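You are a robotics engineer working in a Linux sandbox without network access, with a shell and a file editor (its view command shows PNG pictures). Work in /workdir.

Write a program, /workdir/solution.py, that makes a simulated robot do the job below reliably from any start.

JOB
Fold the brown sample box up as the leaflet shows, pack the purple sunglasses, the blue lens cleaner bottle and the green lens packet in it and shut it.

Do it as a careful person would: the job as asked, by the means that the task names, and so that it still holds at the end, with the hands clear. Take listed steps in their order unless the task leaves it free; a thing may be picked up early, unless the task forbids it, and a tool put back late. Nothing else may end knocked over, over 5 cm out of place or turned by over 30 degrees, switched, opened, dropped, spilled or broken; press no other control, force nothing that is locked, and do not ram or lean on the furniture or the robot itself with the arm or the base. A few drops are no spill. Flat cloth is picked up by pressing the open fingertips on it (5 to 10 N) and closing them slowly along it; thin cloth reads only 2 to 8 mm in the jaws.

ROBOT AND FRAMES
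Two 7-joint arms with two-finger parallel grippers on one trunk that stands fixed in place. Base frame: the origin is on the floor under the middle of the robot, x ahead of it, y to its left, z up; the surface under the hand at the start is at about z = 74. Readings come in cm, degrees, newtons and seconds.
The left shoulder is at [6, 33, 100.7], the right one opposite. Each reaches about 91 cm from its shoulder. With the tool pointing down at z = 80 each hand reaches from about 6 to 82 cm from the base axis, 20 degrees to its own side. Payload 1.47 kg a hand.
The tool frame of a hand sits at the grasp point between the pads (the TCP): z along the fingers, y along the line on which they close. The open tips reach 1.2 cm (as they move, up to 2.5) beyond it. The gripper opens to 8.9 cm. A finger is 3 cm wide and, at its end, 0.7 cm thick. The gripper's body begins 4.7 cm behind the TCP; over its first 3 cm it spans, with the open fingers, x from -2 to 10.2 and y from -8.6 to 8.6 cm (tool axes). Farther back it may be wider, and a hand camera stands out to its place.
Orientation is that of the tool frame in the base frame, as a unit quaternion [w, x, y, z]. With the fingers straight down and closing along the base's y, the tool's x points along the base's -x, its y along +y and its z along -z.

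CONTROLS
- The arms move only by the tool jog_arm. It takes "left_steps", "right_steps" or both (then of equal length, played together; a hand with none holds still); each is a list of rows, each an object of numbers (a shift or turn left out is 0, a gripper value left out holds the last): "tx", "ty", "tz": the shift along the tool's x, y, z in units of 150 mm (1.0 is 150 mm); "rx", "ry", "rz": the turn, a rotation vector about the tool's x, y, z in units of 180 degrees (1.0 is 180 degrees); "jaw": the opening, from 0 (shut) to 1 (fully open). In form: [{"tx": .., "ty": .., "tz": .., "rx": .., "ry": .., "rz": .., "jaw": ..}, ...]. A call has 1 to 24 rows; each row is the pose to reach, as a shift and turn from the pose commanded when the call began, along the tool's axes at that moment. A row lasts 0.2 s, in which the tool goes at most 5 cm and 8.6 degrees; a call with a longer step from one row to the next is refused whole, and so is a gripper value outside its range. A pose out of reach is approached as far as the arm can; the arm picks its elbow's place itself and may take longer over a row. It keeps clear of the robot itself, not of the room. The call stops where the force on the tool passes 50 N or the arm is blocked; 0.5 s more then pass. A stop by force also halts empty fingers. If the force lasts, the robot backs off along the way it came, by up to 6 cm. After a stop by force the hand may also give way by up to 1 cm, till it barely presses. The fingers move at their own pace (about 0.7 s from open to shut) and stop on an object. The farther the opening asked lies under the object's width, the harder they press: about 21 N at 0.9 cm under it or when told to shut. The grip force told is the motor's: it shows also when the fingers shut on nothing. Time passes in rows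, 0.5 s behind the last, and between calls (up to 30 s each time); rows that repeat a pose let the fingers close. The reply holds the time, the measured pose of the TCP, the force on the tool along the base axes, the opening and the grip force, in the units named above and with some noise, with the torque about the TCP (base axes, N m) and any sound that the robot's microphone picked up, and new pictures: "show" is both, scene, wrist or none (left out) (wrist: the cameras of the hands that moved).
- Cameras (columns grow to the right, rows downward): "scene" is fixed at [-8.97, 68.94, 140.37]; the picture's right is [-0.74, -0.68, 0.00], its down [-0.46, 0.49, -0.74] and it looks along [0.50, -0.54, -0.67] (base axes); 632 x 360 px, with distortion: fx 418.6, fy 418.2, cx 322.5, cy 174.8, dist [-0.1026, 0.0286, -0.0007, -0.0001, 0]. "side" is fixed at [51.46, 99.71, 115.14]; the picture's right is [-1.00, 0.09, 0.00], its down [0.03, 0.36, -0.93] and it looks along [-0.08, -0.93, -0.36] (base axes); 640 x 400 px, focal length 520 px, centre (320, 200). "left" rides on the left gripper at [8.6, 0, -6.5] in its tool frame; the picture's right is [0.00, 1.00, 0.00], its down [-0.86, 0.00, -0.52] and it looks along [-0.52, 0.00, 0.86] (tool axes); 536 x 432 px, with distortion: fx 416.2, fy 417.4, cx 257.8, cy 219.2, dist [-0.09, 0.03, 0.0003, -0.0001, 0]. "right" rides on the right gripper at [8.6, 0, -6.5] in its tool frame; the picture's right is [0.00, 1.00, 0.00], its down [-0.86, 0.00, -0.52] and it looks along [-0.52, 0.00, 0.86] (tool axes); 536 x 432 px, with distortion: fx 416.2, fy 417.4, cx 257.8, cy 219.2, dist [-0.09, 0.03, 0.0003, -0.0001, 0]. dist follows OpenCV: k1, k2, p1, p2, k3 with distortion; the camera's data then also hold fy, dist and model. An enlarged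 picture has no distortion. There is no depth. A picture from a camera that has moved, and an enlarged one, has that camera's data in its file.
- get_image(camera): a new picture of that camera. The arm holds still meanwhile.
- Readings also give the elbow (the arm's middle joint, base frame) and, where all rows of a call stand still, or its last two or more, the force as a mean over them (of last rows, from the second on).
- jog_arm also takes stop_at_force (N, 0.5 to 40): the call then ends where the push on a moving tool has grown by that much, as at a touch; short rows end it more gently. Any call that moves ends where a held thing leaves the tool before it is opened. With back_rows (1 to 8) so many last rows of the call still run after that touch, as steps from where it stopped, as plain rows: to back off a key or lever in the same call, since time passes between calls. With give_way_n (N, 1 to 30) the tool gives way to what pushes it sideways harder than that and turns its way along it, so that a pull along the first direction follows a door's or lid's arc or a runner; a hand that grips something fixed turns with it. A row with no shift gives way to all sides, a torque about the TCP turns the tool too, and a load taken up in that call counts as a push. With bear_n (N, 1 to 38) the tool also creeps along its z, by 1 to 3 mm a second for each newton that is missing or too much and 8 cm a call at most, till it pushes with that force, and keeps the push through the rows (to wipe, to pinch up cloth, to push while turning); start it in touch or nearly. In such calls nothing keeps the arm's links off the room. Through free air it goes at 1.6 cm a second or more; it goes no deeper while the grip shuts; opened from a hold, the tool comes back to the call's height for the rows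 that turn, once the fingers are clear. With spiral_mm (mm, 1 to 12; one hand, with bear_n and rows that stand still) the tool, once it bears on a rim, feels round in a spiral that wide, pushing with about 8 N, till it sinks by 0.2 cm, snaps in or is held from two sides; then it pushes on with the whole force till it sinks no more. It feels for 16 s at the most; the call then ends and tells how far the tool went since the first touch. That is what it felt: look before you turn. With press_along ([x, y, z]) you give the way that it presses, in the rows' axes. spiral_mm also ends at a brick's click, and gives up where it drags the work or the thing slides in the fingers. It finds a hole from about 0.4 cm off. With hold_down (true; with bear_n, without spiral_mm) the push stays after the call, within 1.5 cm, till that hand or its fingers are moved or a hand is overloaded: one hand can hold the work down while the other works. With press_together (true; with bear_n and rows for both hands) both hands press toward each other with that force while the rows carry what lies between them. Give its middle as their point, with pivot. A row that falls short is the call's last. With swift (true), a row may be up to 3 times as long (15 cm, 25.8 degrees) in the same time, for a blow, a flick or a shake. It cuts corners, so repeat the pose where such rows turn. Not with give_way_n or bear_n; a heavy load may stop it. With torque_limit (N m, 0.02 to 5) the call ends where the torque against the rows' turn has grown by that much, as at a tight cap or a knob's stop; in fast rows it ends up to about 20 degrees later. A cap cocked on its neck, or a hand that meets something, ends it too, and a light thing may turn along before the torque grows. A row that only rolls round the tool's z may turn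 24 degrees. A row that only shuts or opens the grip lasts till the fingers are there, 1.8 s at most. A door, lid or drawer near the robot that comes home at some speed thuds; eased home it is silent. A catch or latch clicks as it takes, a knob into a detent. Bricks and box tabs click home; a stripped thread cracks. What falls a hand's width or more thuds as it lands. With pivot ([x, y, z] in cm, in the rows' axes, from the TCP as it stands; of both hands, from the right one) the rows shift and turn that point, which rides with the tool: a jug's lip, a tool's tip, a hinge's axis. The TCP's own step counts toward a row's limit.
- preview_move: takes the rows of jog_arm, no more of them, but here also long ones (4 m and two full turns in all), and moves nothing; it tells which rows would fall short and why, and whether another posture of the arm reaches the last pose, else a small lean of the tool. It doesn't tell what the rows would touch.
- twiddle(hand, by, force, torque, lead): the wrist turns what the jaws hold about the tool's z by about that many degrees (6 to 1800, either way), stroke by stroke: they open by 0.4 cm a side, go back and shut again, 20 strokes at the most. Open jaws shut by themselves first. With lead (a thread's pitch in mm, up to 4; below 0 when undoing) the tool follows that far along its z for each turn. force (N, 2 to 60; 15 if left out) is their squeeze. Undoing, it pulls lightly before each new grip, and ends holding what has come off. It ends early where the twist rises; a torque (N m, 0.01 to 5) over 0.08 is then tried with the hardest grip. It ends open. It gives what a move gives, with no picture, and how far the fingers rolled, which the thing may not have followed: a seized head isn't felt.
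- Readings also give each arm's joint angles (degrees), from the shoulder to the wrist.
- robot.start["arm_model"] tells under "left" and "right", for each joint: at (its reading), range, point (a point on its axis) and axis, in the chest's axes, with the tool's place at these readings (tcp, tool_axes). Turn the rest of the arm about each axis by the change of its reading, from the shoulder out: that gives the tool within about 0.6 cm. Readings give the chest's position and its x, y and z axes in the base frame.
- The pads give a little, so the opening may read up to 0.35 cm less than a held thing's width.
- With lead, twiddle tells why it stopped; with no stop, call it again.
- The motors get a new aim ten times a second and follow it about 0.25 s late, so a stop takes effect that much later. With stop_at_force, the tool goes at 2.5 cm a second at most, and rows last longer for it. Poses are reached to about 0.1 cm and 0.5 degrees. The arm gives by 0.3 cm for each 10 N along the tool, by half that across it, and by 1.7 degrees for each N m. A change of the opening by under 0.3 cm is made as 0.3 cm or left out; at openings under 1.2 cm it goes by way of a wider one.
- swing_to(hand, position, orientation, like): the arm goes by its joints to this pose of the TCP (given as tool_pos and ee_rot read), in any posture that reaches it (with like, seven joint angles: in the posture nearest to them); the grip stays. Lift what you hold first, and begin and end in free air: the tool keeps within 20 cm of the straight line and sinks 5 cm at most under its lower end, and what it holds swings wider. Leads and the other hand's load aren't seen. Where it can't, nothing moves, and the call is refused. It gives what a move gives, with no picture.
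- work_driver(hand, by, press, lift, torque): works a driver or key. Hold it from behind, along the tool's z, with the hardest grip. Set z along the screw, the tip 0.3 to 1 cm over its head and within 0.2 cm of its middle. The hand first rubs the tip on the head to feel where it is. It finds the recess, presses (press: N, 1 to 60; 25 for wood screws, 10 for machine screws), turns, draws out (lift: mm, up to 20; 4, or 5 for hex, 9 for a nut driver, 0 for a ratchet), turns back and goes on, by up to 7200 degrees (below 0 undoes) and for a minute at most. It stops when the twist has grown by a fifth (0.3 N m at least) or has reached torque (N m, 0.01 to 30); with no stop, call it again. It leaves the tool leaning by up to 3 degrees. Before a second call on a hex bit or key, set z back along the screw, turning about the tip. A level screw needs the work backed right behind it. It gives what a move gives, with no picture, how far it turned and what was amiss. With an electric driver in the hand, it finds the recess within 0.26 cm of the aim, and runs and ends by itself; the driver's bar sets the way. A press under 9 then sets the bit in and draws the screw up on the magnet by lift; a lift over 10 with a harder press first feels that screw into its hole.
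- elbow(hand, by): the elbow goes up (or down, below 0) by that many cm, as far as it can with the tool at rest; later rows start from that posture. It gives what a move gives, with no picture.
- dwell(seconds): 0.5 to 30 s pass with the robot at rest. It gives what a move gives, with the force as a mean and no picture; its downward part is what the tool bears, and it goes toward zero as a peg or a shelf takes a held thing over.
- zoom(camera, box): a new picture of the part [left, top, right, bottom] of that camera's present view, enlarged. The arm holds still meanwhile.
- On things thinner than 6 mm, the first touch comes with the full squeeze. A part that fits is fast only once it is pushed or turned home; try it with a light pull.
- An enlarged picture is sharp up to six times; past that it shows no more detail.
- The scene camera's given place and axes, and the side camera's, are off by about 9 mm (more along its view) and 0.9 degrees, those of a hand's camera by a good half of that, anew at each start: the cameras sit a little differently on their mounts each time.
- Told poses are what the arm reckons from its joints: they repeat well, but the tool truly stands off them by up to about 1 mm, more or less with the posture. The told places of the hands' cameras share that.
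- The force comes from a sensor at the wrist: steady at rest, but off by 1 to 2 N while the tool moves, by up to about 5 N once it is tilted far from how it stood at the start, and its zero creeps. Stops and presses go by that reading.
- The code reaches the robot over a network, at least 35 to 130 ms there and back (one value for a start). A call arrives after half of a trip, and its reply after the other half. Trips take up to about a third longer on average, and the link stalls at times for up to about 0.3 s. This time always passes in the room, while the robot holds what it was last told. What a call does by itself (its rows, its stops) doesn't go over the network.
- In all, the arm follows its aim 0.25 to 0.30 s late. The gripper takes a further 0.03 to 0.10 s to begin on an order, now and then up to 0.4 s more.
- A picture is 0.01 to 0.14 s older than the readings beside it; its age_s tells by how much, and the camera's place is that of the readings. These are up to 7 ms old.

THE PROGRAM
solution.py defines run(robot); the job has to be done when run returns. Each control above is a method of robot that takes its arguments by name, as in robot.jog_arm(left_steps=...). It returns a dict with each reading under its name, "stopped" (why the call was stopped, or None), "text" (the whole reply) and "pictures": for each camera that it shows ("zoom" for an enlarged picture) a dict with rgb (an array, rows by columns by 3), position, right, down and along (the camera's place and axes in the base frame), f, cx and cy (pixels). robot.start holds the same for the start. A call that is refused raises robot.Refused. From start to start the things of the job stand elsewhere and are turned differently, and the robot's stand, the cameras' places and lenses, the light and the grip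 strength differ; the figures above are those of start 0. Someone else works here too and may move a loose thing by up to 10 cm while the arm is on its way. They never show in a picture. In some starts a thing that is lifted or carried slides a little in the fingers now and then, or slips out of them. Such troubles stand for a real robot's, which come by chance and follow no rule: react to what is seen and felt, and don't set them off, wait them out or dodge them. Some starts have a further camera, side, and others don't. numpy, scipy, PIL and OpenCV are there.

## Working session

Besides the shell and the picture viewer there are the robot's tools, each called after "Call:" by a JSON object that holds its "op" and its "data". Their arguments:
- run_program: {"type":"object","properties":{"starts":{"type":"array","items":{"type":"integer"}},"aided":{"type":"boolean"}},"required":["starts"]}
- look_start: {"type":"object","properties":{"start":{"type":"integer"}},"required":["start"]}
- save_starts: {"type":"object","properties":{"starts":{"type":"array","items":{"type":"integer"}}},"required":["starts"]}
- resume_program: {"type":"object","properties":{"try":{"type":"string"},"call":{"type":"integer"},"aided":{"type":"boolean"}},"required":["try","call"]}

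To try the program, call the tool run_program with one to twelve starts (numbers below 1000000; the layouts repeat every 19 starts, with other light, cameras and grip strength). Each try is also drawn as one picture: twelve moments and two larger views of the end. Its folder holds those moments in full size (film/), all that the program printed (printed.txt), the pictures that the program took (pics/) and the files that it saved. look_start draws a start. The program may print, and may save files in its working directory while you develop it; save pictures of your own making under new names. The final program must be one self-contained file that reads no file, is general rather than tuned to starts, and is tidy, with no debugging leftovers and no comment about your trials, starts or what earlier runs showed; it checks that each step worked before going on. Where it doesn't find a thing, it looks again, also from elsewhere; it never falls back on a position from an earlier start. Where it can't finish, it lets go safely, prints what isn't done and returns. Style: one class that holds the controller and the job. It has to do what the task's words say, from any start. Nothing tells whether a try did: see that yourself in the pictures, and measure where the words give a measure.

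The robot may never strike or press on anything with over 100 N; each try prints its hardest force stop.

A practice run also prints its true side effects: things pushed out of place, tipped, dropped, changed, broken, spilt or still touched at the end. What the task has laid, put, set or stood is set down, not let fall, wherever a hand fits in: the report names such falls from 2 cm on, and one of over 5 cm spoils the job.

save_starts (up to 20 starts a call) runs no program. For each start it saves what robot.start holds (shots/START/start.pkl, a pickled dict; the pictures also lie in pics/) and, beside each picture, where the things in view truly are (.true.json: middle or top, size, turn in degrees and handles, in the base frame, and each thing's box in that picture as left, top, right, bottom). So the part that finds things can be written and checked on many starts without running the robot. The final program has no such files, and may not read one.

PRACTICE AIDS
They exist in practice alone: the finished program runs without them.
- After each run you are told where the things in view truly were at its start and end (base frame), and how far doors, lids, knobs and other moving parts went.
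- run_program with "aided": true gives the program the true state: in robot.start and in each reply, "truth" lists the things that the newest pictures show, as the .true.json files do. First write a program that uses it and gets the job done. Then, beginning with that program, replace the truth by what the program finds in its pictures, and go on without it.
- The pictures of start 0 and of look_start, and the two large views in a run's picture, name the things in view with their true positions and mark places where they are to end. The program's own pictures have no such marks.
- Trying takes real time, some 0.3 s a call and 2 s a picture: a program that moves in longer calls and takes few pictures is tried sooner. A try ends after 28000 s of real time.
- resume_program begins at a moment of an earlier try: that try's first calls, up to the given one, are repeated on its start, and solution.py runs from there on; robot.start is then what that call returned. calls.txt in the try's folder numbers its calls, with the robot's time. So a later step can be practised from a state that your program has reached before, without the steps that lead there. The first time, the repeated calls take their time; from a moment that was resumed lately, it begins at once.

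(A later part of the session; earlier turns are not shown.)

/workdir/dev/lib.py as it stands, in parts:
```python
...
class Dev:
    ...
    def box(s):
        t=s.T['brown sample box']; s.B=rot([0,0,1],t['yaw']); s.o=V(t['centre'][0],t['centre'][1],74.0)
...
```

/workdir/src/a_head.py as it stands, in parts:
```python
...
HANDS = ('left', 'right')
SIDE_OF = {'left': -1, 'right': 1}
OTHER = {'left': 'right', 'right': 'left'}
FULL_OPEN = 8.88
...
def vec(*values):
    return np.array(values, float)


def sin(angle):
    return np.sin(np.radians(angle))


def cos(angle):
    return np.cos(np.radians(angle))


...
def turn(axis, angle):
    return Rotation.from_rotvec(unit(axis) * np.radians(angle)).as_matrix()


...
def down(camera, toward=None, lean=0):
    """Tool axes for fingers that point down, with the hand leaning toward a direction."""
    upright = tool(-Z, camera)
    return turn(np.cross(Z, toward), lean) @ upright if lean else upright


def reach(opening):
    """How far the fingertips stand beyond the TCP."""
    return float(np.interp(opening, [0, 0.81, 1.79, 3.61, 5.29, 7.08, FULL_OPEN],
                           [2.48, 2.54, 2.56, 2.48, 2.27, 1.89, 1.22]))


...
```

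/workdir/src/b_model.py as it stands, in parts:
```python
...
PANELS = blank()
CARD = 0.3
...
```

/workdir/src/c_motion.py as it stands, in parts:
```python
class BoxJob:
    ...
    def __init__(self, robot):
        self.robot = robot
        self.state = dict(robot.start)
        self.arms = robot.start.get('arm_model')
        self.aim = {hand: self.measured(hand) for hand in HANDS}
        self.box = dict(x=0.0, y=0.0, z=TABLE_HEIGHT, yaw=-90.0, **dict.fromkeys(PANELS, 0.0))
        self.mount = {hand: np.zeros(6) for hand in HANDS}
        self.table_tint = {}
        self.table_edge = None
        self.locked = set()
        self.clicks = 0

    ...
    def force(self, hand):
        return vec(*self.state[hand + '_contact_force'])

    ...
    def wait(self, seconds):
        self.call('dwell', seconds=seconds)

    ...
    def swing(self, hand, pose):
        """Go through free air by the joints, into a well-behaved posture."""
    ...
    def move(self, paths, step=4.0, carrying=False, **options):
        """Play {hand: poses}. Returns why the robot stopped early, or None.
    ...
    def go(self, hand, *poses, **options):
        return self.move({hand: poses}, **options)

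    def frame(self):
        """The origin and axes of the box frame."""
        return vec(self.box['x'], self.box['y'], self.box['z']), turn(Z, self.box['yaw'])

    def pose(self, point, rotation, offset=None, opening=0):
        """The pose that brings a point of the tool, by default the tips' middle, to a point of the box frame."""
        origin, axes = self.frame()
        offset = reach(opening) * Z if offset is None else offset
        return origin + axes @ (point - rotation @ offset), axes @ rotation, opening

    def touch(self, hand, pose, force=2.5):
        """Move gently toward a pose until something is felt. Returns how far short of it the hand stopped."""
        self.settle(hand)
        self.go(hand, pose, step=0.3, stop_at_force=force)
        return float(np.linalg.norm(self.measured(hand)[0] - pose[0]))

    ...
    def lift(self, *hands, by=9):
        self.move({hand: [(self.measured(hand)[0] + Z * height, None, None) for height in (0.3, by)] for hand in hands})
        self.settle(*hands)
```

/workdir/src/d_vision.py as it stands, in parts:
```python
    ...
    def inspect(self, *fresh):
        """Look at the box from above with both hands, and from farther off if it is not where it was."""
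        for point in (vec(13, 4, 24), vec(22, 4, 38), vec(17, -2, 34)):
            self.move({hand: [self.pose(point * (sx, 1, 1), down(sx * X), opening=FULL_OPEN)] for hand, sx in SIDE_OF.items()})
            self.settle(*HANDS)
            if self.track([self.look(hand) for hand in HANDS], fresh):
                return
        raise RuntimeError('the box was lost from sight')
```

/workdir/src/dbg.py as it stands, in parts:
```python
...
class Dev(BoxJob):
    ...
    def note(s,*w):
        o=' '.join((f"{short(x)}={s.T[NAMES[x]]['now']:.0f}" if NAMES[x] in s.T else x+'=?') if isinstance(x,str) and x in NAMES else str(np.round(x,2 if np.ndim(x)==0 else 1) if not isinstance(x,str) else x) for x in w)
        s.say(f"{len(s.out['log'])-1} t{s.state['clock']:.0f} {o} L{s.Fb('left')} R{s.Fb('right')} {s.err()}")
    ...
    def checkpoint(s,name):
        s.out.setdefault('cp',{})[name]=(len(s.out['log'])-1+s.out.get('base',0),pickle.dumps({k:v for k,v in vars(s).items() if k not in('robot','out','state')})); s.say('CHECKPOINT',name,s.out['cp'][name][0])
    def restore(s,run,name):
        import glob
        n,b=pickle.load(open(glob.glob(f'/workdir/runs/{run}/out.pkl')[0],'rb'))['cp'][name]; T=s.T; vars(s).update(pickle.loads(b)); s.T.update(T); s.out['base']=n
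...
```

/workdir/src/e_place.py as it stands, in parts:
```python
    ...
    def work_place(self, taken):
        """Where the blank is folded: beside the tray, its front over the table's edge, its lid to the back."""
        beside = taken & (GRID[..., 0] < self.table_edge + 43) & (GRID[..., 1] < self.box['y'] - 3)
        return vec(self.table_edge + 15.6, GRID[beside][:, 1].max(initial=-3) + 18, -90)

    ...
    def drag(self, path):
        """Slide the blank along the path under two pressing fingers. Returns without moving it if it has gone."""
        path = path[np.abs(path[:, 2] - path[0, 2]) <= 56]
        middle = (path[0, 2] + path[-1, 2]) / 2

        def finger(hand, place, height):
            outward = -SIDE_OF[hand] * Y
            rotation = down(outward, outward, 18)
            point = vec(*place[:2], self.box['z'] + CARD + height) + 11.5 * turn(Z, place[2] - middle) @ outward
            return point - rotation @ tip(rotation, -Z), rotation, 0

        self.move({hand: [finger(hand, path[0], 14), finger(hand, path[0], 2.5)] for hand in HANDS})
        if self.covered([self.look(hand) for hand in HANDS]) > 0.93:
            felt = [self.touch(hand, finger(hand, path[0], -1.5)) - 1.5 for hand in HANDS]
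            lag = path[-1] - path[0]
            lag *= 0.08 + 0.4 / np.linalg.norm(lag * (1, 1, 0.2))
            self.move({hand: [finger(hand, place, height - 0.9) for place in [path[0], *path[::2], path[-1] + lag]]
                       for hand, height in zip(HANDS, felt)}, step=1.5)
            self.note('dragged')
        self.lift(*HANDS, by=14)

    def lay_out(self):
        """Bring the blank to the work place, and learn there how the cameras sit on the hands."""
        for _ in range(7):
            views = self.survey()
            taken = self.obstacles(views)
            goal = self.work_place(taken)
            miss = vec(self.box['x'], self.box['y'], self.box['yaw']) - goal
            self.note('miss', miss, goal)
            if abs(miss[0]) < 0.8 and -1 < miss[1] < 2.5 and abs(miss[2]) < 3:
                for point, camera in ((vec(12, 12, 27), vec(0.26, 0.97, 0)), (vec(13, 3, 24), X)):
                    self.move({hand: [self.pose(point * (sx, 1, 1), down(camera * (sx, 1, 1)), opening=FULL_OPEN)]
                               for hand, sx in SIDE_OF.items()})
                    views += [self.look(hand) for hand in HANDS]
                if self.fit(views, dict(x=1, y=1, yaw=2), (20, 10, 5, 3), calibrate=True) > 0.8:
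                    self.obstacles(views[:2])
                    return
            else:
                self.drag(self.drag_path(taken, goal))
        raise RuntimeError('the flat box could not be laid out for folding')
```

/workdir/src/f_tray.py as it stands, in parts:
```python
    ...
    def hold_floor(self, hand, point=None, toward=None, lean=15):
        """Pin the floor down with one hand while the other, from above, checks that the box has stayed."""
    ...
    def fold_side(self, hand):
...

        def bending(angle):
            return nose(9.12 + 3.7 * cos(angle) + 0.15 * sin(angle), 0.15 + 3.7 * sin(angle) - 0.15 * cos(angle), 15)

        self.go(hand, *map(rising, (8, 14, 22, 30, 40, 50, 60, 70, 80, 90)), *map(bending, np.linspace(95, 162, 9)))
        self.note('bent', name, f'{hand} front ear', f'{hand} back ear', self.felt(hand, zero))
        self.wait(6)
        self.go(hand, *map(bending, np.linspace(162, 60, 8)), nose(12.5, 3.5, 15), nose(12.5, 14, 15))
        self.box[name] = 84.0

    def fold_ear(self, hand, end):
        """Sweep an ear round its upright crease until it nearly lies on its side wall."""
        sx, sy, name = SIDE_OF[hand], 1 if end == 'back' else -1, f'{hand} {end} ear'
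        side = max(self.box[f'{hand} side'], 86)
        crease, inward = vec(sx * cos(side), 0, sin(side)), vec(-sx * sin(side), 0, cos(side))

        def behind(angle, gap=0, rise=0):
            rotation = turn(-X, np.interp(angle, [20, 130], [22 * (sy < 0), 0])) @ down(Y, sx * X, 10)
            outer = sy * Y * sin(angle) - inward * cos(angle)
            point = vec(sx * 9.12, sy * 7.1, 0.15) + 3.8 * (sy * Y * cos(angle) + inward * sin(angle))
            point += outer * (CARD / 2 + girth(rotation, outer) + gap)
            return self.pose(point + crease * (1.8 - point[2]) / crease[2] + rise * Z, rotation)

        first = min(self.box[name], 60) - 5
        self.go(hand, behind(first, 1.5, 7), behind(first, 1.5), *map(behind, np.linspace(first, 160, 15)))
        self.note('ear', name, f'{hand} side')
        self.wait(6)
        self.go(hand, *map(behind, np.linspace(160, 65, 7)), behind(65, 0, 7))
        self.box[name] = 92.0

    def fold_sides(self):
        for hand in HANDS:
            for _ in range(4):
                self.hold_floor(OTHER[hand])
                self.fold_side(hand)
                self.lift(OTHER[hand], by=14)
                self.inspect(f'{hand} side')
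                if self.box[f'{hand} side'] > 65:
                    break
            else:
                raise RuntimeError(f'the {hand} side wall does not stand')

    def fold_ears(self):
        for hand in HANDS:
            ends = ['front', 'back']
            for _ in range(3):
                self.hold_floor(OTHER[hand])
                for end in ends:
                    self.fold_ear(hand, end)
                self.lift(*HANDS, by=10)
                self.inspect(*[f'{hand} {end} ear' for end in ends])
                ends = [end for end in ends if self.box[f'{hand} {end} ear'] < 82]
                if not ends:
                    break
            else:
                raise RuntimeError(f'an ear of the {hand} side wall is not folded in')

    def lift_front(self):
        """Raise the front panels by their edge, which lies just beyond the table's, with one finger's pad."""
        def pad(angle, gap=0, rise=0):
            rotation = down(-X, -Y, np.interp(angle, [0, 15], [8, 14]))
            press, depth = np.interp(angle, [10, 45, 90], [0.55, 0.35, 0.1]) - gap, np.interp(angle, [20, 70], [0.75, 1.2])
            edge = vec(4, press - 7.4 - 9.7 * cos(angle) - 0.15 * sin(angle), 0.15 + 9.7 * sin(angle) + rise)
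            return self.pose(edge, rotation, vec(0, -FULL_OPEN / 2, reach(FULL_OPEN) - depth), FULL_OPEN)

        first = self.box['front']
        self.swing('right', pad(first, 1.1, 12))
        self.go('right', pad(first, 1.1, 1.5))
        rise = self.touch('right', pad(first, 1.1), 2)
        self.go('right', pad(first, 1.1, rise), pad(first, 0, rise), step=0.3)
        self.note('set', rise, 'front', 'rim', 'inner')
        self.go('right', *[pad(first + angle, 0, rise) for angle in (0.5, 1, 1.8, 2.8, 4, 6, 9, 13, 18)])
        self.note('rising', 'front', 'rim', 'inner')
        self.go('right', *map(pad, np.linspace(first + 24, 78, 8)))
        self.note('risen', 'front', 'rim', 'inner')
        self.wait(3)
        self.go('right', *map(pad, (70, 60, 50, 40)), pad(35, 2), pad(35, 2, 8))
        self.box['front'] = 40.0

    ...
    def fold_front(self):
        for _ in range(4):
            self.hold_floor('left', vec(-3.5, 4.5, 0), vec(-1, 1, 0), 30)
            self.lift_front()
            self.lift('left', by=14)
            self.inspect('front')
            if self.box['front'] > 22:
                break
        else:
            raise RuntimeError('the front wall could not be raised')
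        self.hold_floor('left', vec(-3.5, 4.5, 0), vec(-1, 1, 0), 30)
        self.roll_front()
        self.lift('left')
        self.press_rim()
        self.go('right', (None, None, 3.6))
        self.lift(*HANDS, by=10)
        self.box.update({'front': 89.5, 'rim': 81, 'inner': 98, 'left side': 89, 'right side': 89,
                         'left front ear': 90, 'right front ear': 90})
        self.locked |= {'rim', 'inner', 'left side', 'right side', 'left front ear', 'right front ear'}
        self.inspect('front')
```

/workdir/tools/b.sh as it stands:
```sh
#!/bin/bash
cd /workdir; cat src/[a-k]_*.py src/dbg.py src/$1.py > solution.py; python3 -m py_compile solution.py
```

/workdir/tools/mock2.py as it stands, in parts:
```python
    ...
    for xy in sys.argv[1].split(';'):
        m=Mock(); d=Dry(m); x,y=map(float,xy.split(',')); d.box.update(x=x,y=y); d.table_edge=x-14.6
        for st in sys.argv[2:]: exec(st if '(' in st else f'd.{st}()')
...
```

```bash
cd /workdir && python3 - <<'E'
s=open('src/f_tray.py').read()
old=s[s.index("    def fold_ear(self"):s.index("    def fold_sides(self")]
new='''    def fold_ear(self, hand, end):
        """Sweep an ear round its upright crease and squeeze it toward its side wall, which the other finger backs."""
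        sx, sy, name = SIDE_OF[hand], 1 if end == 'back' else -1, f'{hand} {end} ear'
        clearance = 0.8 + 4.6 * max(cos(self.box[f'{hand} side']), 0)

        def behind(angle, gap=0, rise=0):
            rotation = turn(-X, 11 * (sy < 0)) @ down(Y, sx * X, np.interp(angle, [45, 85], [9, 0]))
            radius, height = np.interp(angle, [40, 130], [4.3, 3.2]), np.interp(angle, [70, 120], [1.1, 2])
            along, across = vec(sin(angle), cos(angle)), vec(-cos(angle), sin(angle))
            thickness = (np.array([(0, -1.5), (0.6, -1.5), (1.28, -0.75), (1.28, 0.75)]) @ -across).max()
            inward, onward = radius * along + (CARD / 2 + thickness + gap) * across
            onward += 0.7 * (sy < 0) * np.interp(angle, [40, 80, 95, 130], [0, 1, 1, 0.3])
            opening = max(inward + 0.25 + np.interp(angle, [100, 125], [clearance, 0]), 1.4)
            return self.pose(vec(sx * (9.12 - inward), sy * (7.1 + onward), height + rise), rotation,
                             vec(0, sx * opening / 2, reach(opening)), opening)

        first, last = min(self.box[name], 65) - 5, 158 if end == 'back' else 142
        self.go(hand, behind(first, 1.5, 7), behind(first, 1.5), *map(behind, np.linspace(first, 85, 9)), behind(85))
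        self.note('ear85', name, f'{hand} side')
        self.go(hand, *map(behind, np.linspace(95, last, 7)))
        self.note('ear', name, f'{hand} side')
        self.wait(6)
        self.go(hand, *map(behind, np.linspace(last, 70, 8)), behind(70, 0.5), behind(70, 0.5, 7))
        self.box[name] = 0.6 * last

'''
s=s.replace(old,new)
s=s.replace("""        self.box[name] = 84.0
""","""        self.box.update({name: 88.0, f'{hand} front ear': -8.0, f'{hand} back ear': -8.0})
""")
s=s.replace("if self.box[f'{hand} {end} ear'] < 82]","if self.box[f'{hand} {end} ear'] < (85 if end == 'back' else 76)]")
s=s.replace("""    def lift_front(self):""","""    def pinch(self, hand, point, rotation):
        \"\"\"Take hold of a standing wall from above.\"\"\"
        self.travel(hand, self.pose(point + 10 * Z, rotation, opening=4.5))
        self.go(hand, self.pose(point, rotation, opening=4.5))
        self.go(hand, self.pose(point, rotation))

    def slide(self, hand, point, rotation, place):
        \"\"\"Slide the box by its pinched wall to a place (x, y, yaw).\"\"\"
        poses = []
        for between in np.linspace([self.box[key] for key in ('x', 'y', 'yaw')], place, 5)[1:].tolist():
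            self.box.update(zip(('x', 'y', 'yaw'), between))
            poses.append(self.pose(point + 0.1 * Z, rotation))
        self.go(hand, *poses, step=1.5)

    def let_go(self, hand, opening=4.5):
        self.go(hand, (None, None, opening))
        self.lift(hand, by=10)

    def lift_front(self):""")
s=s.replace("""        for _ in range(4):
            self.hold_floor('left', vec(-3.5, 4.5, 0), vec(-1, 1, 0), 30)
            self.lift_front()
""","""        place, wall = vec(self.table_edge + 15.6, self.work[1], -90), vec(9.12, 0, 2)
        for _ in range(4):
            if abs(self.box['x'] - place[0]) > 0.4 or abs(self.box['y'] - place[1]) > 3 or abs(self.box['yaw'] + 90) > 2.5:
                self.pinch('right', wall, down(Y))
                self.slide('right', wall, down(Y), place)
                self.let_go('right')
                self.inspect()
            self.hold_floor('left', vec(-3.5, 4.5, 0), vec(-1, 1, 0), 30)
            self.lift_front()
""")
s=s.replace("np.interp(angle, [0, 15], [8, 14]))","np.interp(angle, [0, 20], [8, 20]))")
s=s.replace("press, depth = np.interp(angle, [10, 45, 90], [0.55, 0.35, 0.1]) - gap, np.interp(angle, [20, 70], [0.75, 1.2])",
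 "press, depth = np.interp(angle, [0, 10, 30, 60], [0.65, 0.8, 0.6, 0.3]) - gap, np.interp(angle, [15, 45], [0.75, 1.5])")
s=s.replace("pad(first, 1.1","pad(first, 1.2")
s=s.replace("""        self.go('right', *map(pad, np.linspace(first + 24, 78, 8)))
""","""        self.go('right', *map(pad, np.linspace(first + 22, first + 36, 4)))
        self.note('rising', 'front', 'rim', 'inner')
        self.go('right', *map(pad, np.linspace(first + 43, 80, 6)))
""")
s=s.replace("""        self.go('right', (None, None, 3.6))
        self.lift(*HANDS, by=10)
""","""        self.let_go('right', 3.6)
""")
open('src/f_tray.py','w').write(s)

s=open('src/c_motion.py').read()
s=s.replace("""    def frame(self):""","""    def travel(self, hand, pose):
        \"\"\"Go to a pose through free air: straight if the hand turns little, else by the joints.\"\"\"
        if Rotation.from_matrix(self.aim[hand][1].T @ pose[1]).magnitude() > np.radians(100):
            self.swing(hand, pose)
        else:
            self.go(hand, pose)

    def frame(self):""")
s=s.replace("        self.table_edge = None\n","        self.table_edge = self.work = None\n")
open('src/c_motion.py','w').write(s)

s=open('src/d_vision.py').read()
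s=s.replace("""            self.move({hand: [self.pose(point * (sx, 1, 1), down(sx * X), opening=FULL_OPEN)] for hand, sx in SIDE_OF.items()})
""","""            for hand in sorted(HANDS, key=lambda hand: -SIDE_OF[hand] * (self.box['y'] - self.aim[hand][0][1])):
                sx = SIDE_OF[hand]
                self.travel(hand, self.pose(point * (sx, 1, 1), down(sx * X), opening=FULL_OPEN))
""")
open('src/d_vision.py','w').write(s)

s=open('src/e_place.py').read()
s=s.replace("return vec(self.table_edge + 15.6,","return vec(max(self.table_edge + 15.6, 36.5),")
s=s.replace("""            lag = path[-1] - path[0]
            lag *= 0.08 + 0.4 / np.linalg.norm(lag * (1, 1, 0.2))
            self.move({hand: [finger(hand, place, height - 0.9) for place in [path[0], *path[::2], path[-1] + lag]]
                       for hand, height in zip(HANDS, felt)}, step=1.5)
""","""            self.move({hand: [finger(hand, path[0], felt[hand] - 0.5)] * 3 for hand in HANDS})
            depth = {hand: np.clip(6.5 / max(self.felt(hand, zero[hand])[2], 1), 0.3, 1.1) for hand in HANDS}
            lag = path[-1] - path[len(path) // 2]
            length = np.linalg.norm(lag * (1, 1, 0.2))
            lag *= min(0.25 + 0.6 * length, 1.3) / length
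            self.move({hand: [finger(hand, place, felt[hand] - depth[hand]) for place in [path[0], *path[::2], path[-1] + lag]]
                       for hand in HANDS}, step=1.5)
""")
s=s.replace("""            felt = [self.touch(hand, finger(hand, path[0], -1.5)) - 1.5 for hand in HANDS]
""","""            zero = {hand: self.force(hand) for hand in HANDS}
            felt = {hand: self.touch(hand, finger(hand, path[0], -1.5)) - 1.5 for hand in HANDS}
""")
s=s.replace("""            goal = self.work_place(taken)
""","""            self.work = goal = self.work_place(taken)
""")
s=s.replace("abs(miss[0]) < 0.8 and -1 < miss[1] < 2.5 and abs(miss[2]) < 3:","-0.8 < miss[0] < 1.5 and -1 < miss[1] < 2.5 and abs(miss[2]) < 4:")
open('src/e_place.py','w').write(s)
s=open('tools/mock2.py').read()
s=s.replace("d.table_edge=x-14.6","d.table_edge=x-16.6; d.work=vec(x,y,-90)")
open('tools/mock2.py','w').write(s)
E
python3 - <<'E'
exec(open('/workdir/src/a_head.py').read())
print(down(Y).round(2))
E
python3 tools/mock2.py '36,15;36,24;45,25' inspect fold_sides fold_ears fold_front
```

```text
[[ 0.  1. -0.]
 [ 1.  0. -0.]
 [ 0.  0. -1.]]
== 36,15 113 calls 257 s
   fold_ear:736<fold_ears:762 gap (-3.2, 'w', 'w3')
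   fold_ear:738<fold_ears:762 gap (-3.3, 'w', 'w3')
   fold_ear:741<fold_ears:762 gap (-3.3, 'w', 'w3')
   press_rim:851<fold_front:880 gap (1.7, 'f', 'cam')
   press_rim:853<fold_front:880 gap (1.8, 'f', 'cam')
   press_rim:859<fold_front:880 gap (1.7, 'f', 'cam')
== 36,24 113 calls 257 s
   fold_ear:736<fold_ears:762 gap (-4.2, 'w', 'w3')
   fold_ear:738<fold_ears:762 gap (-4.5, 'w', 'w3')
   fold_ear:741<fold_ears:762 gap (-4.5, 'w', 'w3')
   roll_front:832<fold_front:878 ped ('right', (1.9, 'cam', 'ped'))
   roll_front:833<fold_front:878 ped ('right', (1.9, 'cam', 'ped'))
   press_rim:851<fold_front:880 gap (1.7, 'f', 'cam')
   press_rim:853<fold_front:880 gap (1.8, 'f', 'cam')
   press_rim:859<fold_front:880 gap (1.7, 'f', 'cam')
== 45,25 113 calls 257 s
   fold_ear:736<fold_ears:762 gap (-4.0, 'w', 'w3')
   fold_ear:738<fold_ears:762 gap (-4.3, 'w', 'w3')
   fold_ear:741<fold_ears:762 gap (-4.3, 'w', 'w3')
   fold_ear:736<fold_ears:762 short ('right', array([ 46.,  79.,  13.,  23., -13.,  78.,  51.]), np.float64(0.2))
   fold_ear:741<fold_ears:762 short ('right', array([48., 79.,  3., 23., -3., 78., 49.]), np.float64(0.1))
   lift:351<fold_ears:763 short ('right', array([46., 60.,  3., 30., -0., 85., 47.]), np.float64(0.8))
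   travel:323<inspect:544 short ('right', array([46., 64.,  2., 23., -0., 89., 54.]), np.float64(0.5))
   press_rim:851<fold_front:880 gap (1.7, 'f', 'cam')
   press_rim:853<fold_front:880 gap (1.8, 'f', 'cam')
   press_rim:859<fold_front:880 gap (1.7, 'f', 'cam')
```

```bash
cd /workdir && sed -i 's/vec(0, sx \* opening \/ 2, reach(opening)), opening)/vec(0, -sx * opening \/ 2, reach(opening)), opening)/' src/f_tray.py && python3 tools/mock2.py '36,15;36,24;45,24' inspect fold_sides fold_ears fold_front; grep -n "def capsules" -A22 dev/lib.py
```

```text
== 36,15 113 calls 257 s
   fold_ear:736<fold_ears:762 gap (1.5, 'w', 'w3')
   fold_ear:738<fold_ears:762 gap (1.5, 'w', 'w3')
   fold_ear:741<fold_ears:762 gap (1.5, 'w', 'w3')
   press_rim:851<fold_front:880 gap (1.7, 'f', 'cam')
   press_rim:853<fold_front:880 gap (1.8, 'f', 'cam')
   press_rim:859<fold_front:880 gap (1.7, 'f', 'cam')
== 36,24 113 calls 257 s
   fold_ear:736<fold_ears:762 gap (0.5, 'w', 'w3')
   fold_ear:738<fold_ears:762 gap (0.2, 'w', 'w3')
   fold_ear:741<fold_ears:762 gap (0.2, 'w', 'w3')
   roll_front:832<fold_front:878 ped ('right', (1.9, 'cam', 'ped'))
   roll_front:833<fold_front:878 ped ('right', (1.9, 'cam', 'ped'))
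   press_rim:851<fold_front:880 gap (1.7, 'f', 'cam')
   press_rim:853<fold_front:880 gap (1.8, 'f', 'cam')
   press_rim:859<fold_front:880 gap (1.7, 'f', 'cam')
== 45,24 113 calls 256 s
   fold_ear:736<fold_ears:762 gap (0.8, 'w', 'w3')
   fold_ear:738<fold_ears:762 gap (0.7, 'w', 'w3')
   fold_ear:741<fold_ears:762 gap (0.7, 'w', 'w3')
   press_rim:851<fold_front:880 gap (1.7, 'f', 'cam')
   press_rim:853<fold_front:880 gap (1.8, 'f', 'cam')
   press_rim:859<fold_front:880 gap (1.7, 'f', 'cam')
47:def capsules(arm,q,width=8.9):
48-    p,R,P,A=arm.fk(q)
49-    a2=A[1]; a4=-A[3]; up=(P[2]-P[1]); fo=A[4]*np.sign(A[4]@(P[4]-P[3]))
50-    fa=P[4]-fo*20
51-    T=lambda *v:p+R@np.array(v,float)
52-    k=5.2+3.4*width/8.9
53-    C=[('up2',P[1]+up*0.45+3*a2,P[2]-up*0.1,5.5),
54-       ('elb',P[3]-3*a4,P[3]+7*a4,4.8),('fo1',P[3]+7*a4,fa+4*a4-fo*5,4.5),('fo2',fa-fo*3,P[4],4.5),('w',P[5]-6*A[5],P[5]+4*A[5],4.3),('w2',P[5],T(0,0,-21),4.5),('w3',T(0,0,-24),T(0,0,-14),4.2),
55-       ('body',T(0,-2.6,-7),T(0,2.6,-7),2.8),('body2',T(0,-2,-11),T(0,2,-11),3.5),('kn',T(0,-k+1.3,-4.5),T(0,k-1.3,-4.5),1.4),('bb',T(-4.3,0,-8.5),T(-4.3,0,-11),1.8),('cam',T(8.8,0,-6.8),T(8.8,0,-6.8),2.0),('stalk',T(3,0,-11),T(8,0,-7.5),0.8)]
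56-    for sg in (1,-1):
57-        C.append(('f',T(0,sg*(width/2+0.5),-2),T(0,sg*(width/2+0.5),1.3),1.3))
58-    return C
59-def spheres(C):
60-    t=np.linspace(0,1,7)[:,None]
61-    return np.concatenate([a+(b-a)*t for _,a,b,r in C]),np.repeat([c[3] for c in C],7),np.repeat([c[0] for c in C],7)
62-def gap(C1,C2):
63-    a,ra,na=spheres(C1); b,rb,nb=spheres(C2)
64-    D=np.linalg.norm(a[:,None]-b[None],axis=2)-ra[:,None]-rb[None]; i,j=np.unravel_index(D.argmin(),D.shape)
65-    return round(float(D[i,j]),1),str(na[i]),str(nb[j])
66-EXT=([0,0.81,1.79,3.61,5.29,7.08,8.88],[2.48,2.54,2.56,2.48,2.27,1.89,1.22])
67-def ext(w): return float(np.interp(w,*EXT))
68-class Dev:
69-    def __init__(s,robot):
```

```bash
cd /workdir && python3 - <<'E'
s=open('src/f_tray.py').read()
s=s.replace("""                self.hold_floor(OTHER[hand])
                for end in ends:""","""                self.hold_floor(OTHER[hand], -3 * SIDE_OF[hand] * X, lean=22)
                for end in ends:""")
open('src/f_tray.py','w').write(s)
E
cat > src/t4.py <<'E'
def main(d):
    d.restore('040_start3','fold_sides'); d.work=vec(45.4,23.5,-90)
    for k in PANELS:
        if 'ear' in k: d.box[k]=-8.0
    for st in ('fold_ears','fold_front'):
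        d.tag=st; getattr(d,st)(); d.checkpoint(st)
E
tools/b.sh t4; tail -3 runs/040_start3/calls.txt; sed -n 68,72p runs/040_start3/calls.txt
```

```text
154 338.6 s jog_arm
155 338.6 s get_image
156 338.8 s get_image
68 141.1 s jog_arm
69 141.2 s get_image
70 141.3 s get_image
71 144.6 s jog_arm
72 146.4 s jog_arm
```

Call:
{"op": "resume_program", "data": {"try": "runs/040_start3", "call": 70, "aided": true}}

```text
start 3: the program ran to its end; ended at 395 s after 117 calls; force stops 0; side effects: none; picture: runs/041_start3/film.png
truly, at the start (base frame, cm): brown sample box middle [49.2, 25.2, 74.1], turned -111.0 degrees; purple sunglasses middle [54.6, -5.0, 76.3], turned -58.0 degrees; brown sample box inside top [49.3, 25.1, 74.3], turned -111.0 degrees; blue lens cleaner bottle middle [45.1, -5.5, 75.6], turned -54.0 degrees; green lens packet middle [49.5, -12.8, 75.4], turned -63.0 degrees; goods tray middle [50.4, -7.5, 74.5], turned -58.0 degrees; purple sunglasses inner arm middle [55.3, -4.1, 75.2], turned to -0.0 degrees (shut 0.0, open 86.0); purple sunglasses outer arm middle [55.6, -4.7, 74.8], turned to 0.6 degrees (shut 0.0, open 86.0); brown sample box right side middle [45.2, 14.5, 74.1], turned to 0.0 degrees (shut 90.0, open 0.0); brown sample box right front ear middle [35.9, 18.0, 74.1], turned to -0.0 degrees (shut 90.0, open 0.0); brown sample box front wall middle [40.1, 28.6, 74.1], turned to -0.0 degrees (shut 90.0, open 0.0); brown sample box wall top middle [37.7, 29.5, 74.1], turned to -0.0 degrees (shut 90.0, open 0.0); brown sample box inner wall middle [35.3, 30.4, 74.1], turned to 0.0 degrees (shut 90.0, open 0.0); brown sample box right back ear middle [54.2, 11.1, 74.1], turned to 0.0 degrees (shut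 90.0, open 0.0); brown sample box back wall middle [58.2, 21.8, 74.1], turned to -0.0 degrees (shut 90.0, open 0.0); brown sample box left side middle [53.2, 35.9, 74.1], turned to 0.0 degrees (shut 90.0, open 0.0)
truly, at the end (base frame, cm): brown sample box middle [45.3, 23.5, 74.2], turned -89.0 degrees; purple sunglasses middle [54.6, -5.0, 76.3], turned -58.0 degrees; brown sample box inside top [45.5, 23.5, 74.3], turned -89.0 degrees; blue lens cleaner bottle middle [45.1, -5.5, 75.6], turned -54.0 degrees; green lens packet middle [49.5, -12.8, 75.4], turned -63.0 degrees; brown sample box right side middle [45.5, 14.1, 76.4], turned to 84.6 degrees (shut 90.0, open 0.0); brown sample box left side middle [45.1, 32.8, 76.4], turned to 87.2 degrees (shut 90.0, open 0.0); brown sample box right back ear middle [52.3, 16.8, 76.6], turned to 94.9 degrees (shut 90.0, open 0.0); brown sample box left back ear middle [52.0, 30.4, 76.5], turned to 94.3 degrees (shut 90.0, open 0.0); brown sample box right front ear middle [38.0, 16.8, 76.7], turned to 83.4 degrees (shut 90.0, open 0.0); brown sample box left front ear middle [37.7, 29.8, 76.5], turned to 81.7 degrees (shut 90.0, open 0.0); purple sunglasses inner arm middle [55.3, -4.1, 75.2], turned to -0.0 degrees (shut 0.0, open 86.0); brown sample box back wall middle [55.0, 23.7, 74.2], turned to 0.0 degrees (shut 90.0, open 0.0); brown sample box left lid wing middle [64.2, 34.3, 74.2], turned to 0.0 degrees (shut 90.0, open 0.0); brown sample box right lid wing middle [64.6, 13.5, 74.2], turned to 0.0 degrees (shut 90.0, open 0.0); purple sunglasses outer arm middle [55.6, -4.7, 74.8], turned to 0.6 degrees (shut 0.0, open 86.0)
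truly, parts that move: purple sunglasses inner arm turns from 0 (shut) to 86 (open) degrees: -0 at the start, -0 to -0 on the way, -0 at the end; purple sunglasses outer arm turns from 0 (shut) to 86 (open) degrees: 0.6 at the start, 0.6 to 0.6 on the way, 0.6 at the end; brown sample box right side turns from 90 (shut) to 0 (open) degrees: 0 at the start, 0 to 150 on the way, 84.6 at the end; brown sample box right front ear turns from 90 (shut) to 0 (open) degrees: -0 at the start, -42 to 143.7 on the way, 83.4 at the end; brown sample box front wall turns from 90 (shut) to 0 (open) degrees: -0 at the start, -0 to 0.1 on the way, -0 at the end; brown sample box wall top turns from 90 (shut) to 0 (open) degrees: -0 at the start, -0 to 0.3 on the way, 0.3 at the end; brown sample box inner wall turns from 90 (shut) to 0 (open) degrees: 0 at the start, 0 to 0 on the way, -0 at the end; brown sample box right back ear turns from 90 (shut) to 0 (open) degrees: 0 at the start, -42 to 160.6 on the way, 94.9 at the end
RuntimeError('the front wall could not be raised')
```

```bash
cd /workdir; cat runs/041*/log.txt | cut -c1-200
```

```text
3 t148 hold [ 8.1 -6.2 27.9] L[ 0 -1  0] R[ 8 -6 28] e(-0.16,-0.11,0.1)
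  fit#0 0.75 e(-0.02,0.08,0.0) 
5 t154 ear85 lfe=78 ls=92 L[ 0 -2  0] R[ 8 -4 27] e(-0.22,0.08,-1.0)
6 t156 ear lfe=140 ls=86 L[ 0 -1  0] R[ 7 -4 27] e(-0.22,0.08,-1.0)
9 t170 ear85 lbe=88 ls=87 L[0 0 0] R[ 7 -4 28] e(-0.22,0.08,-1.0)
10 t172 ear lbe=160 ls=92 L[-1  0  0] R[ 7 -4 28] e(-0.22,0.08,-1.0)
  fit#2 1.00 e(-0.02,0.04,0.2) ls=89/87 lfe=82/82 lbe=97/94 rs=88/87 rfe=-20/-19 rbe=-20/-19
20 t195 hold [ 1.3 -6.6 29.5] L[ 1 -7 29] R[0 0 0] e(-0.02,0.04,0.2)
  fit#3 0.98 e(-0.00,0.04,0.2) 
23 t201 ear85 rfe=77 rs=92 L[-5 -2 28] R[ 0 -1  0] e(-0.30,-0.46,1.2)
24 t203 ear rfe=144 rs=83 L[-5 -2 28] R[0 0 0] e(-0.30,-0.46,1.2)
27 t218 ear85 rbe=86 rs=85 L[-4 -2 27] R[1 1 0] e(-0.30,-0.36,1.2)
28 t220 ear rbe=161 rs=84 L[-4 -2 27] R[0 0 0] e(-0.30,-0.36,1.2)
  fit#5 1.00 e(-0.03,0.04,-0.5) ls=89/87 lfe=82/82 lbe=96/94 rs=85/84 rfe=84/83 rbe=97/95
CHECKPOINT fold_ears 105
  fit#7 1.00 e(-0.01,0.08,0.2) ls=88/87 lfe=83/82 lbe=95/94 rs=89/88 rfe=84/83 rbe=97/95
48 t260 hold [-0.  -5.6 28.5] L[ 0 -6 28] R[0 0 0] e(-0.01,0.08,0.2)
  fit#8 1.00 e(0.00,0.02,0.2) 
53 t268 set 2.07 front=-0 rim=0 inner=-0 L[ 1 -5 28] R[-4  0  4] e(0.00,0.02,0.2)
54 t271 rising front=-0 rim=0 inner=-0 L[ 1 -5 27] R[ 0  0 -1] e(-0.10,0.02,0.2)
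55 t272 rising front=-0 rim=0 inner=-0 L[ 0 -5 27] R[ 0  0 -1] e(-0.10,0.02,0.2)
56 t274 risen front=-0 rim=0 inner=-0 L[ 1 -5 28] R[ 0  0 -1] e(-0.10,0.02,0.2)
  fit#10 1.00 e(-0.06,0.02,0.5) front=0/0 ls=89/87 lfe=83/82 lbe=96/94 rs=85/84 rfe=84/83 rbe=96/95
66 t296 hold [-1.6 -7.8 29.5] L[-1 -8 29] R[0 0 0] e(-0.06,0.02,0.5)
  fit#11 0.99 e(-0.01,-0.01,0.5) 
71 t304 set 1.9 front=-0 rim=0 inner=-0 L[ 0 -6 28] R[-3  0  3] e(-0.11,-0.01,-0.5)
72 t307 rising front=-0 rim=0 inner=-0 L[ 0 -6 28] R[0 0 0] e(-0.11,-0.01,-0.5)
73 t309 rising front=-0 rim=0 inner=-0 L[ 0 -6 27] R[0 0 0] e(-0.11,-0.01,-0.5)
74 t310 risen front=-0 rim=0 inner=-0 L[ 0 -6 28] R[0 0 0] e(-0.11,-0.01,-0.5)
  fit#13 0.99 e(-0.02,0.02,-0.2) front=0/0 ls=89/87 lfe=82/82 lbe=96/94 rs=87/86 rfe=84/83 rbe=97/95
84 t331 hold [-0.7 -7.  28.6] L[ 0 -7 29] R[0 0 0] e(-0.02,0.02,-0.2)
  fit#14 0.98 e(-0.01,-0.03,-0.2) 
89 t339 set 1.97 front=-0 rim=0 inner=-0 L[ 0 -6 28] R[-4  0  4] e(-0.11,0.07,-0.2)
90 t342 rising front=-0 rim=0 inner=-0 L[ 0 -6 27] R[0 1 0] e(-0.11,0.07,-0.2)
91 t343 rising front=-0 rim=0 inner=-0 L[ 0 -6 28] R[0 0 0] e(-0.11,0.07,-0.2)
92 t345 risen front=-0 rim=0 inner=-0 L[ 0 -6 28] R[0 0 0] e(-0.11,0.07,-0.2)
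  fit#16 1.00 e(-0.05,0.09,0.0) front=0/0 ls=89/87 lfe=82/82 lbe=96/94 rs=87/85 rfe=84/83 rbe=96/95
102 t367 hold [-0.5 -7.1 29.1] L[ 0 -7 29] R[0 0 0] e(-0.05,0.09,0.0)
  fit#17 1.00 e(0.01,0.06,0.0) 
107 t375 set 2.0 front=-0 rim=0 inner=-0 L[ 0 -6 28] R[-4  0  3] e(-0.09,0.06,0.0)
108 t378 rising front=-0 rim=0 inner=-0 L[ 0 -6 28] R[0 0 0] e(-0.09,0.06,0.0)
109 t379 rising front=-0 rim=0 inner=-0 L[ 0 -6 28] R[0 0 0] e(-0.09,0.06,0.0)
110 t381 risen front=-0 rim=0 inner=-0 L[ 0 -6 28] R[0 0 0] e(-0.09,0.06,0.0)
  fit#19 1.00 e(0.06,0.05,0.1) front=-0/-0 ls=89/87 lfe=81/82 lbe=97/94 rs=85/85 rfe=83/83 rbe=97/95
Traceback (most recent call last):
  File "solution.py", line 933, in run
    try: main(d)
         ~~~~^^^
  File "solution.py", line 941, in main
    d.tag=st; getattr(d,st)(); d.checkpoint(st)
              ~~~~~~~~~~~~~^^
  File "solution.py", line 876, in fold_front
    raise RuntimeError('the front wall could not be raised')
RuntimeError: the front wall could not be raised
```

```bash
cd /workdir && python3 - <<'E'
import pickle,numpy as np
o=pickle.load(open('/workdir/runs/041_start3/out.pkl','rb'))['log']
for i in range(49,56):
    r=o[i]; print(i,r['control'],r['right_tool_pos'],r['right_ee_rot'],r['right_contact_force'],r['right_wrist_torque'],r['right_width'],r['stopped'])
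    print('    ',[(t['name'][17:],t['now']) for t in r['truth'] if 'now' in t and 'box' in t['name'] and ('front' in t['name'] or 'side' in t['name'])])
E
ls runs/041_start3 runs/041_start3/film
```

```text
runs/041_start3:
calls.txt
film
film.png
log.txt
out.pkl
pics
printed.txt
solution.py

runs/041_start3/film:
00_0s.png
01_27s.png
02_45s.png
03_68s.png
04_88s.png
05_114s.png
06_141s.png
07_182s.png
08_218s.png
09_272s.png
10_322s.png
11_395s.pngTraceback (most recent call last):
  File "<stdin>", line 4, in <module>
KeyError: 'right_tool_pos'
```

View /workdir/runs/041_start3/film.png

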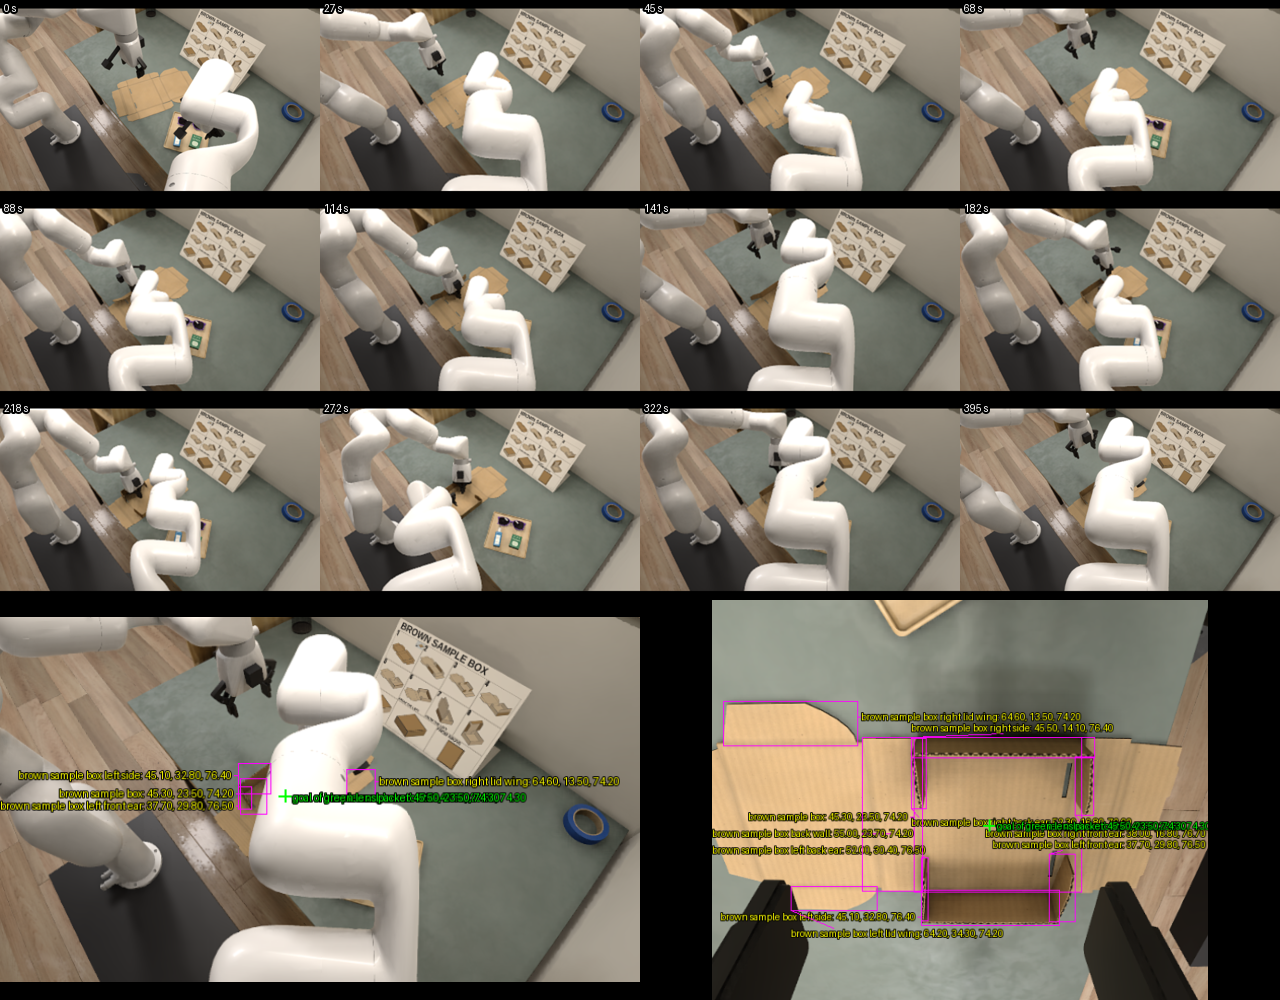

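```bash
cd /workdir && python3 - <<'E'
import pickle,numpy as np
o=pickle.load(open('/workdir/runs/041_start3/out.pkl','rb'))['log']
for i in range(50,56):
    r=o[i]
    if 'right_tool_pos' not in r: continue
    print(i,r['control'],r['right_tool_pos'],r['right_ee_rot'],r['right_contact_force'],r['right_wrist_torque'],r['right_width'],r['stopped'])
    print('    ',[(t['name'][17:],t['now']) for t in r['truth'] if 'now' in t and 'box' in t['name'] and ('front' in t['name'] or 'side' in t['name'])])
E
```

```text
50 swing_to [31.87, 19.56, 87.23] [0.049, 0.704, 0.707, 0.049] [0.3, -0.4, -0.1] [0.06, 0.05, 0.01] 8.87 None
     [('left side', 87.2), ('left front ear', 81.8), ('right front ear', 83.3), ('right side', 88.1), ('front wall', 0.0)]
51 jog_arm [31.88, 19.92, 77.25] [0.05, 0.703, 0.708, 0.054] [-0.8, 1.5, 5.8] [0.02, -0.32, 0.1] 8.93 None
     [('front wall', -0.0), ('right front ear', 82.4), ('left side', 87.2), ('left front ear', 81.8), ('right side', 92.0)]
52 jog_arm [31.98, 19.88, 77.28] [0.053, 0.702, 0.708, 0.055] [0.3, 0.7, 1.2] [0.04, -0.01, 0.07] 8.87 stopped in row 2 (right hand): the force on the tool changed by as much as was asked; the commanded pose now lies on the row's line, as far along as the tool got
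     [('front wall', -0.0), ('right front ear', 82.8), ('left side', 87.2), ('left front ear', 81.8), ('right side', 91.7)]
53 jog_arm [32.95, 19.7, 77.54] [0.048, 0.704, 0.707, 0.048] [-0.1, 4.2, 3.6] [0.02, -0.19, 0.23] 8.87 None
     [('front wall', -0.0), ('right front ear', 93.8), ('left side', 87.2), ('left front ear', 81.8), ('right side', 90.5)]
54 jog_arm [33.32, 19.4, 80.99] [0.11, 0.7, 0.697, 0.111] [0.2, -0.3, -0.7] [0.05, 0.01, 0.02] 8.87 None
     [('right front ear', 83.4), ('left side', 87.2), ('front wall', -0.0), ('left front ear', 81.8), ('right side', 84.3)]
55 jog_arm [34.6, 19.37, 81.27] [0.118, 0.699, 0.696, 0.115] [0.5, -0.2, -0.6] [0.02, 0.02, 0.01] 8.87 None
     [('right front ear', 83.4), ('left side', 87.2), ('front wall', -0.0), ('left front ear', 81.8), ('right side', 84.3)]
```

```bash
cd /workdir && sed -i 's/edge = vec(4, press - 7.4/edge = vec(0, press - 7.4/' src/f_tray.py
cat > src/t4.py <<'E'
def main(d):
    d.restore('041_start3','fold_ears')
    for st in ('fold_front',):
        d.tag=st; getattr(d,st)(); d.checkpoint(st)
E
python3 tools/mock2.py '36,15;36,24;45,24' inspect fold_front; tools/b.sh t4; head -3 runs/041_start3/calls.txt; tail -1 runs/041_start3/calls.txt
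```

```text
== 36,15 53 calls 98 s
   press_rim:851<fold_front:880 gap (1.7, 'f', 'cam')
   press_rim:853<fold_front:880 gap (1.8, 'f', 'cam')
   press_rim:859<fold_front:880 gap (1.7, 'f', 'cam')
== 36,24 53 calls 98 s
   lift_front:798<fold_front:870 ped ('right', (2.5, 'kn', 'ped'))
   lift_front:799<fold_front:870 ped ('right', (2.5, 'kn', 'ped'))
   touch:338<lift_front:800 ped ('right', (2.6, 'kn', 'ped'))
   lift_front:801<fold_front:870 ped ('right', (2.6, 'kn', 'ped'))
   lift_front:803<fold_front:870 ped ('right', (0.8, 'w3', 'ped'))
   lift_front:805<fold_front:870 ped ('right', (0.6, 'w3', 'ped'))
   lift_front:807<fold_front:870 ped ('right', (2.2, 'w3', 'ped'))
   lift_front:810<fold_front:870 ped ('right', (0.0, 'w3', 'ped'))
   lift:351<fold_front:871 ped ('right', (2.0, 'w3', 'ped'))
   travel:323<inspect:544 ped ('right', (2.0, 'w3', 'ped'))
   travel:321<inspect:544 ped ('right', (2.0, 'w3', 'ped'))
   roll_front:832<fold_front:878 ped ('right', (1.9, 'cam', 'ped'))
   roll_front:833<fold_front:878 ped ('right', (1.9, 'cam', 'ped'))
   press_rim:851<fold_front:880 gap (1.7, 'f', 'cam')
   press_rim:853<fold_front:880 gap (1.8, 'f', 'cam')
   press_rim:859<fold_front:880 gap (1.7, 'f', 'cam')
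== 45,24 53 calls 98 s
   press_rim:851<fold_front:880 gap (1.7, 'f', 'cam')
   press_rim:853<fold_front:880 gap (1.8, 'f', 'cam')
   press_rim:859<fold_front:880 gap (1.7, 'f', 'cam')
1 4.6 s swing_to
2 10.3 s swing_to
3 10.6 s get_image
187 395.2 s get_image
```

Call:
{"op": "resume_program", "data": {"try": "runs/041_start3", "call": 105, "aided": true}}

```text
start 3: the program ran to its end; ended at 342 s after 58 calls; force stops 0; side effects: none; picture: runs/042_start3/film.png
truly, at the start (base frame, cm): brown sample box middle [49.2, 25.2, 74.1], turned -111.0 degrees; purple sunglasses middle [54.6, -5.0, 76.3], turned -58.0 degrees; brown sample box inside top [49.3, 25.1, 74.3], turned -111.0 degrees; blue lens cleaner bottle middle [45.1, -5.5, 75.6], turned -54.0 degrees; green lens packet middle [49.5, -12.8, 75.4], turned -63.0 degrees; goods tray middle [50.4, -7.5, 74.5], turned -58.0 degrees; purple sunglasses inner arm middle [55.3, -4.1, 75.2], turned to -0.0 degrees (shut 0.0, open 86.0); purple sunglasses outer arm middle [55.6, -4.7, 74.8], turned to 0.6 degrees (shut 0.0, open 86.0); brown sample box right side middle [45.2, 14.5, 74.1], turned to 0.0 degrees (shut 90.0, open 0.0); brown sample box right front ear middle [35.9, 18.0, 74.1], turned to -0.0 degrees (shut 90.0, open 0.0); brown sample box front wall middle [40.1, 28.6, 74.1], turned to -0.0 degrees (shut 90.0, open 0.0); brown sample box wall top middle [37.7, 29.5, 74.1], turned to -0.0 degrees (shut 90.0, open 0.0); brown sample box inner wall middle [35.3, 30.4, 74.1], turned to 0.0 degrees (shut 90.0, open 0.0); brown sample box right back ear middle [54.2, 11.1, 74.1], turned to 0.0 degrees (shut 90.0, open 0.0); brown sample box back wall middle [58.2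, 21.8, 74.1], turned to -0.0 degrees (shut 90.0, open 0.0); brown sample box left side middle [53.2, 35.9, 74.1], turned to 0.0 degrees (shut 90.0, open 0.0)
truly, at the end (base frame, cm): brown sample box middle [45.5, 23.7, 74.2], turned -90.0 degrees; purple sunglasses middle [54.6, -5.0, 76.3], turned -58.0 degrees; brown sample box inside top [45.7, 23.7, 74.3], turned -90.0 degrees; blue lens cleaner bottle middle [45.1, -5.5, 75.6], turned -54.0 degrees; green lens packet middle [49.5, -12.8, 75.4], turned -63.0 degrees; brown sample box left side middle [45.6, 32.9, 76.4], turned to 88.7 degrees (shut 90.0, open 0.0); brown sample box right side middle [45.5, 14.4, 76.4], turned to 88.0 degrees (shut 90.0, open 0.0); brown sample box right back ear middle [52.4, 17.0, 76.5], turned to 94.8 degrees (shut 90.0, open 0.0); brown sample box left back ear middle [52.4, 30.3, 76.4], turned to 94.2 degrees (shut 90.0, open 0.0); brown sample box left front ear middle [38.3, 30.0, 76.5], turned to 86.2 degrees (shut 90.0, open 0.0); brown sample box right front ear middle [38.2, 17.3, 76.5], turned to 85.6 degrees (shut 90.0, open 0.0); brown sample box inner wall middle [37.2, 23.7, 79.6], turned to 36.1 degrees (shut 90.0, open 0.0); brown sample box wall top middle [35.3, 23.7, 78.0], turned to 55.6 degrees (shut 90.0, open 0.0); purple sunglasses inner arm middle [55.3, -4.1, 75.2], turned to -0.0 degrees (shut 0.0, open 86.0); brown sample box back wall middle [55.2, 23.6, 74.2], turned to 0.1 degrees (shut 90.0, open 0.0); brown sample box right lid wing middle [64.6, 13.2, 74.2], turned to 0.0 degrees (shut 90.0, open 0.0)
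truly, parts that move: purple sunglasses inner arm turns from 0 (shut) to 86 (open) degrees: -0 at the start, -0 to -0 on the way, -0 at the end; purple sunglasses outer arm turns from 0 (shut) to 86 (open) degrees: 0.6 at the start, 0.6 to 0.6 on the way, 0.6 at the end; brown sample box right side turns from 90 (shut) to 0 (open) degrees: 0 at the start, 0 to 91.9 on the way, 88 at the end; brown sample box right front ear turns from 90 (shut) to 0 (open) degrees: -0 at the start, -19.2 to 143.7 on the way, 85.6 at the end; brown sample box front wall turns from 90 (shut) to 0 (open) degrees: -0 at the start, -0 to 90.9 on the way, 50.5 at the end; brown sample box wall top turns from 90 (shut) to 0 (open) degrees: -0 at the start, -0 to 97.8 on the way, 55.6 at the end; brown sample box inner wall turns from 90 (shut) to 0 (open) degrees: 0 at the start, 0 to 63.9 on the way, 36.1 at the end; brown sample box right back ear turns from 90 (shut) to 0 (open) degrees: 0 at the start, -19.2 to 160.6 on the way, 94.8 at the end
```

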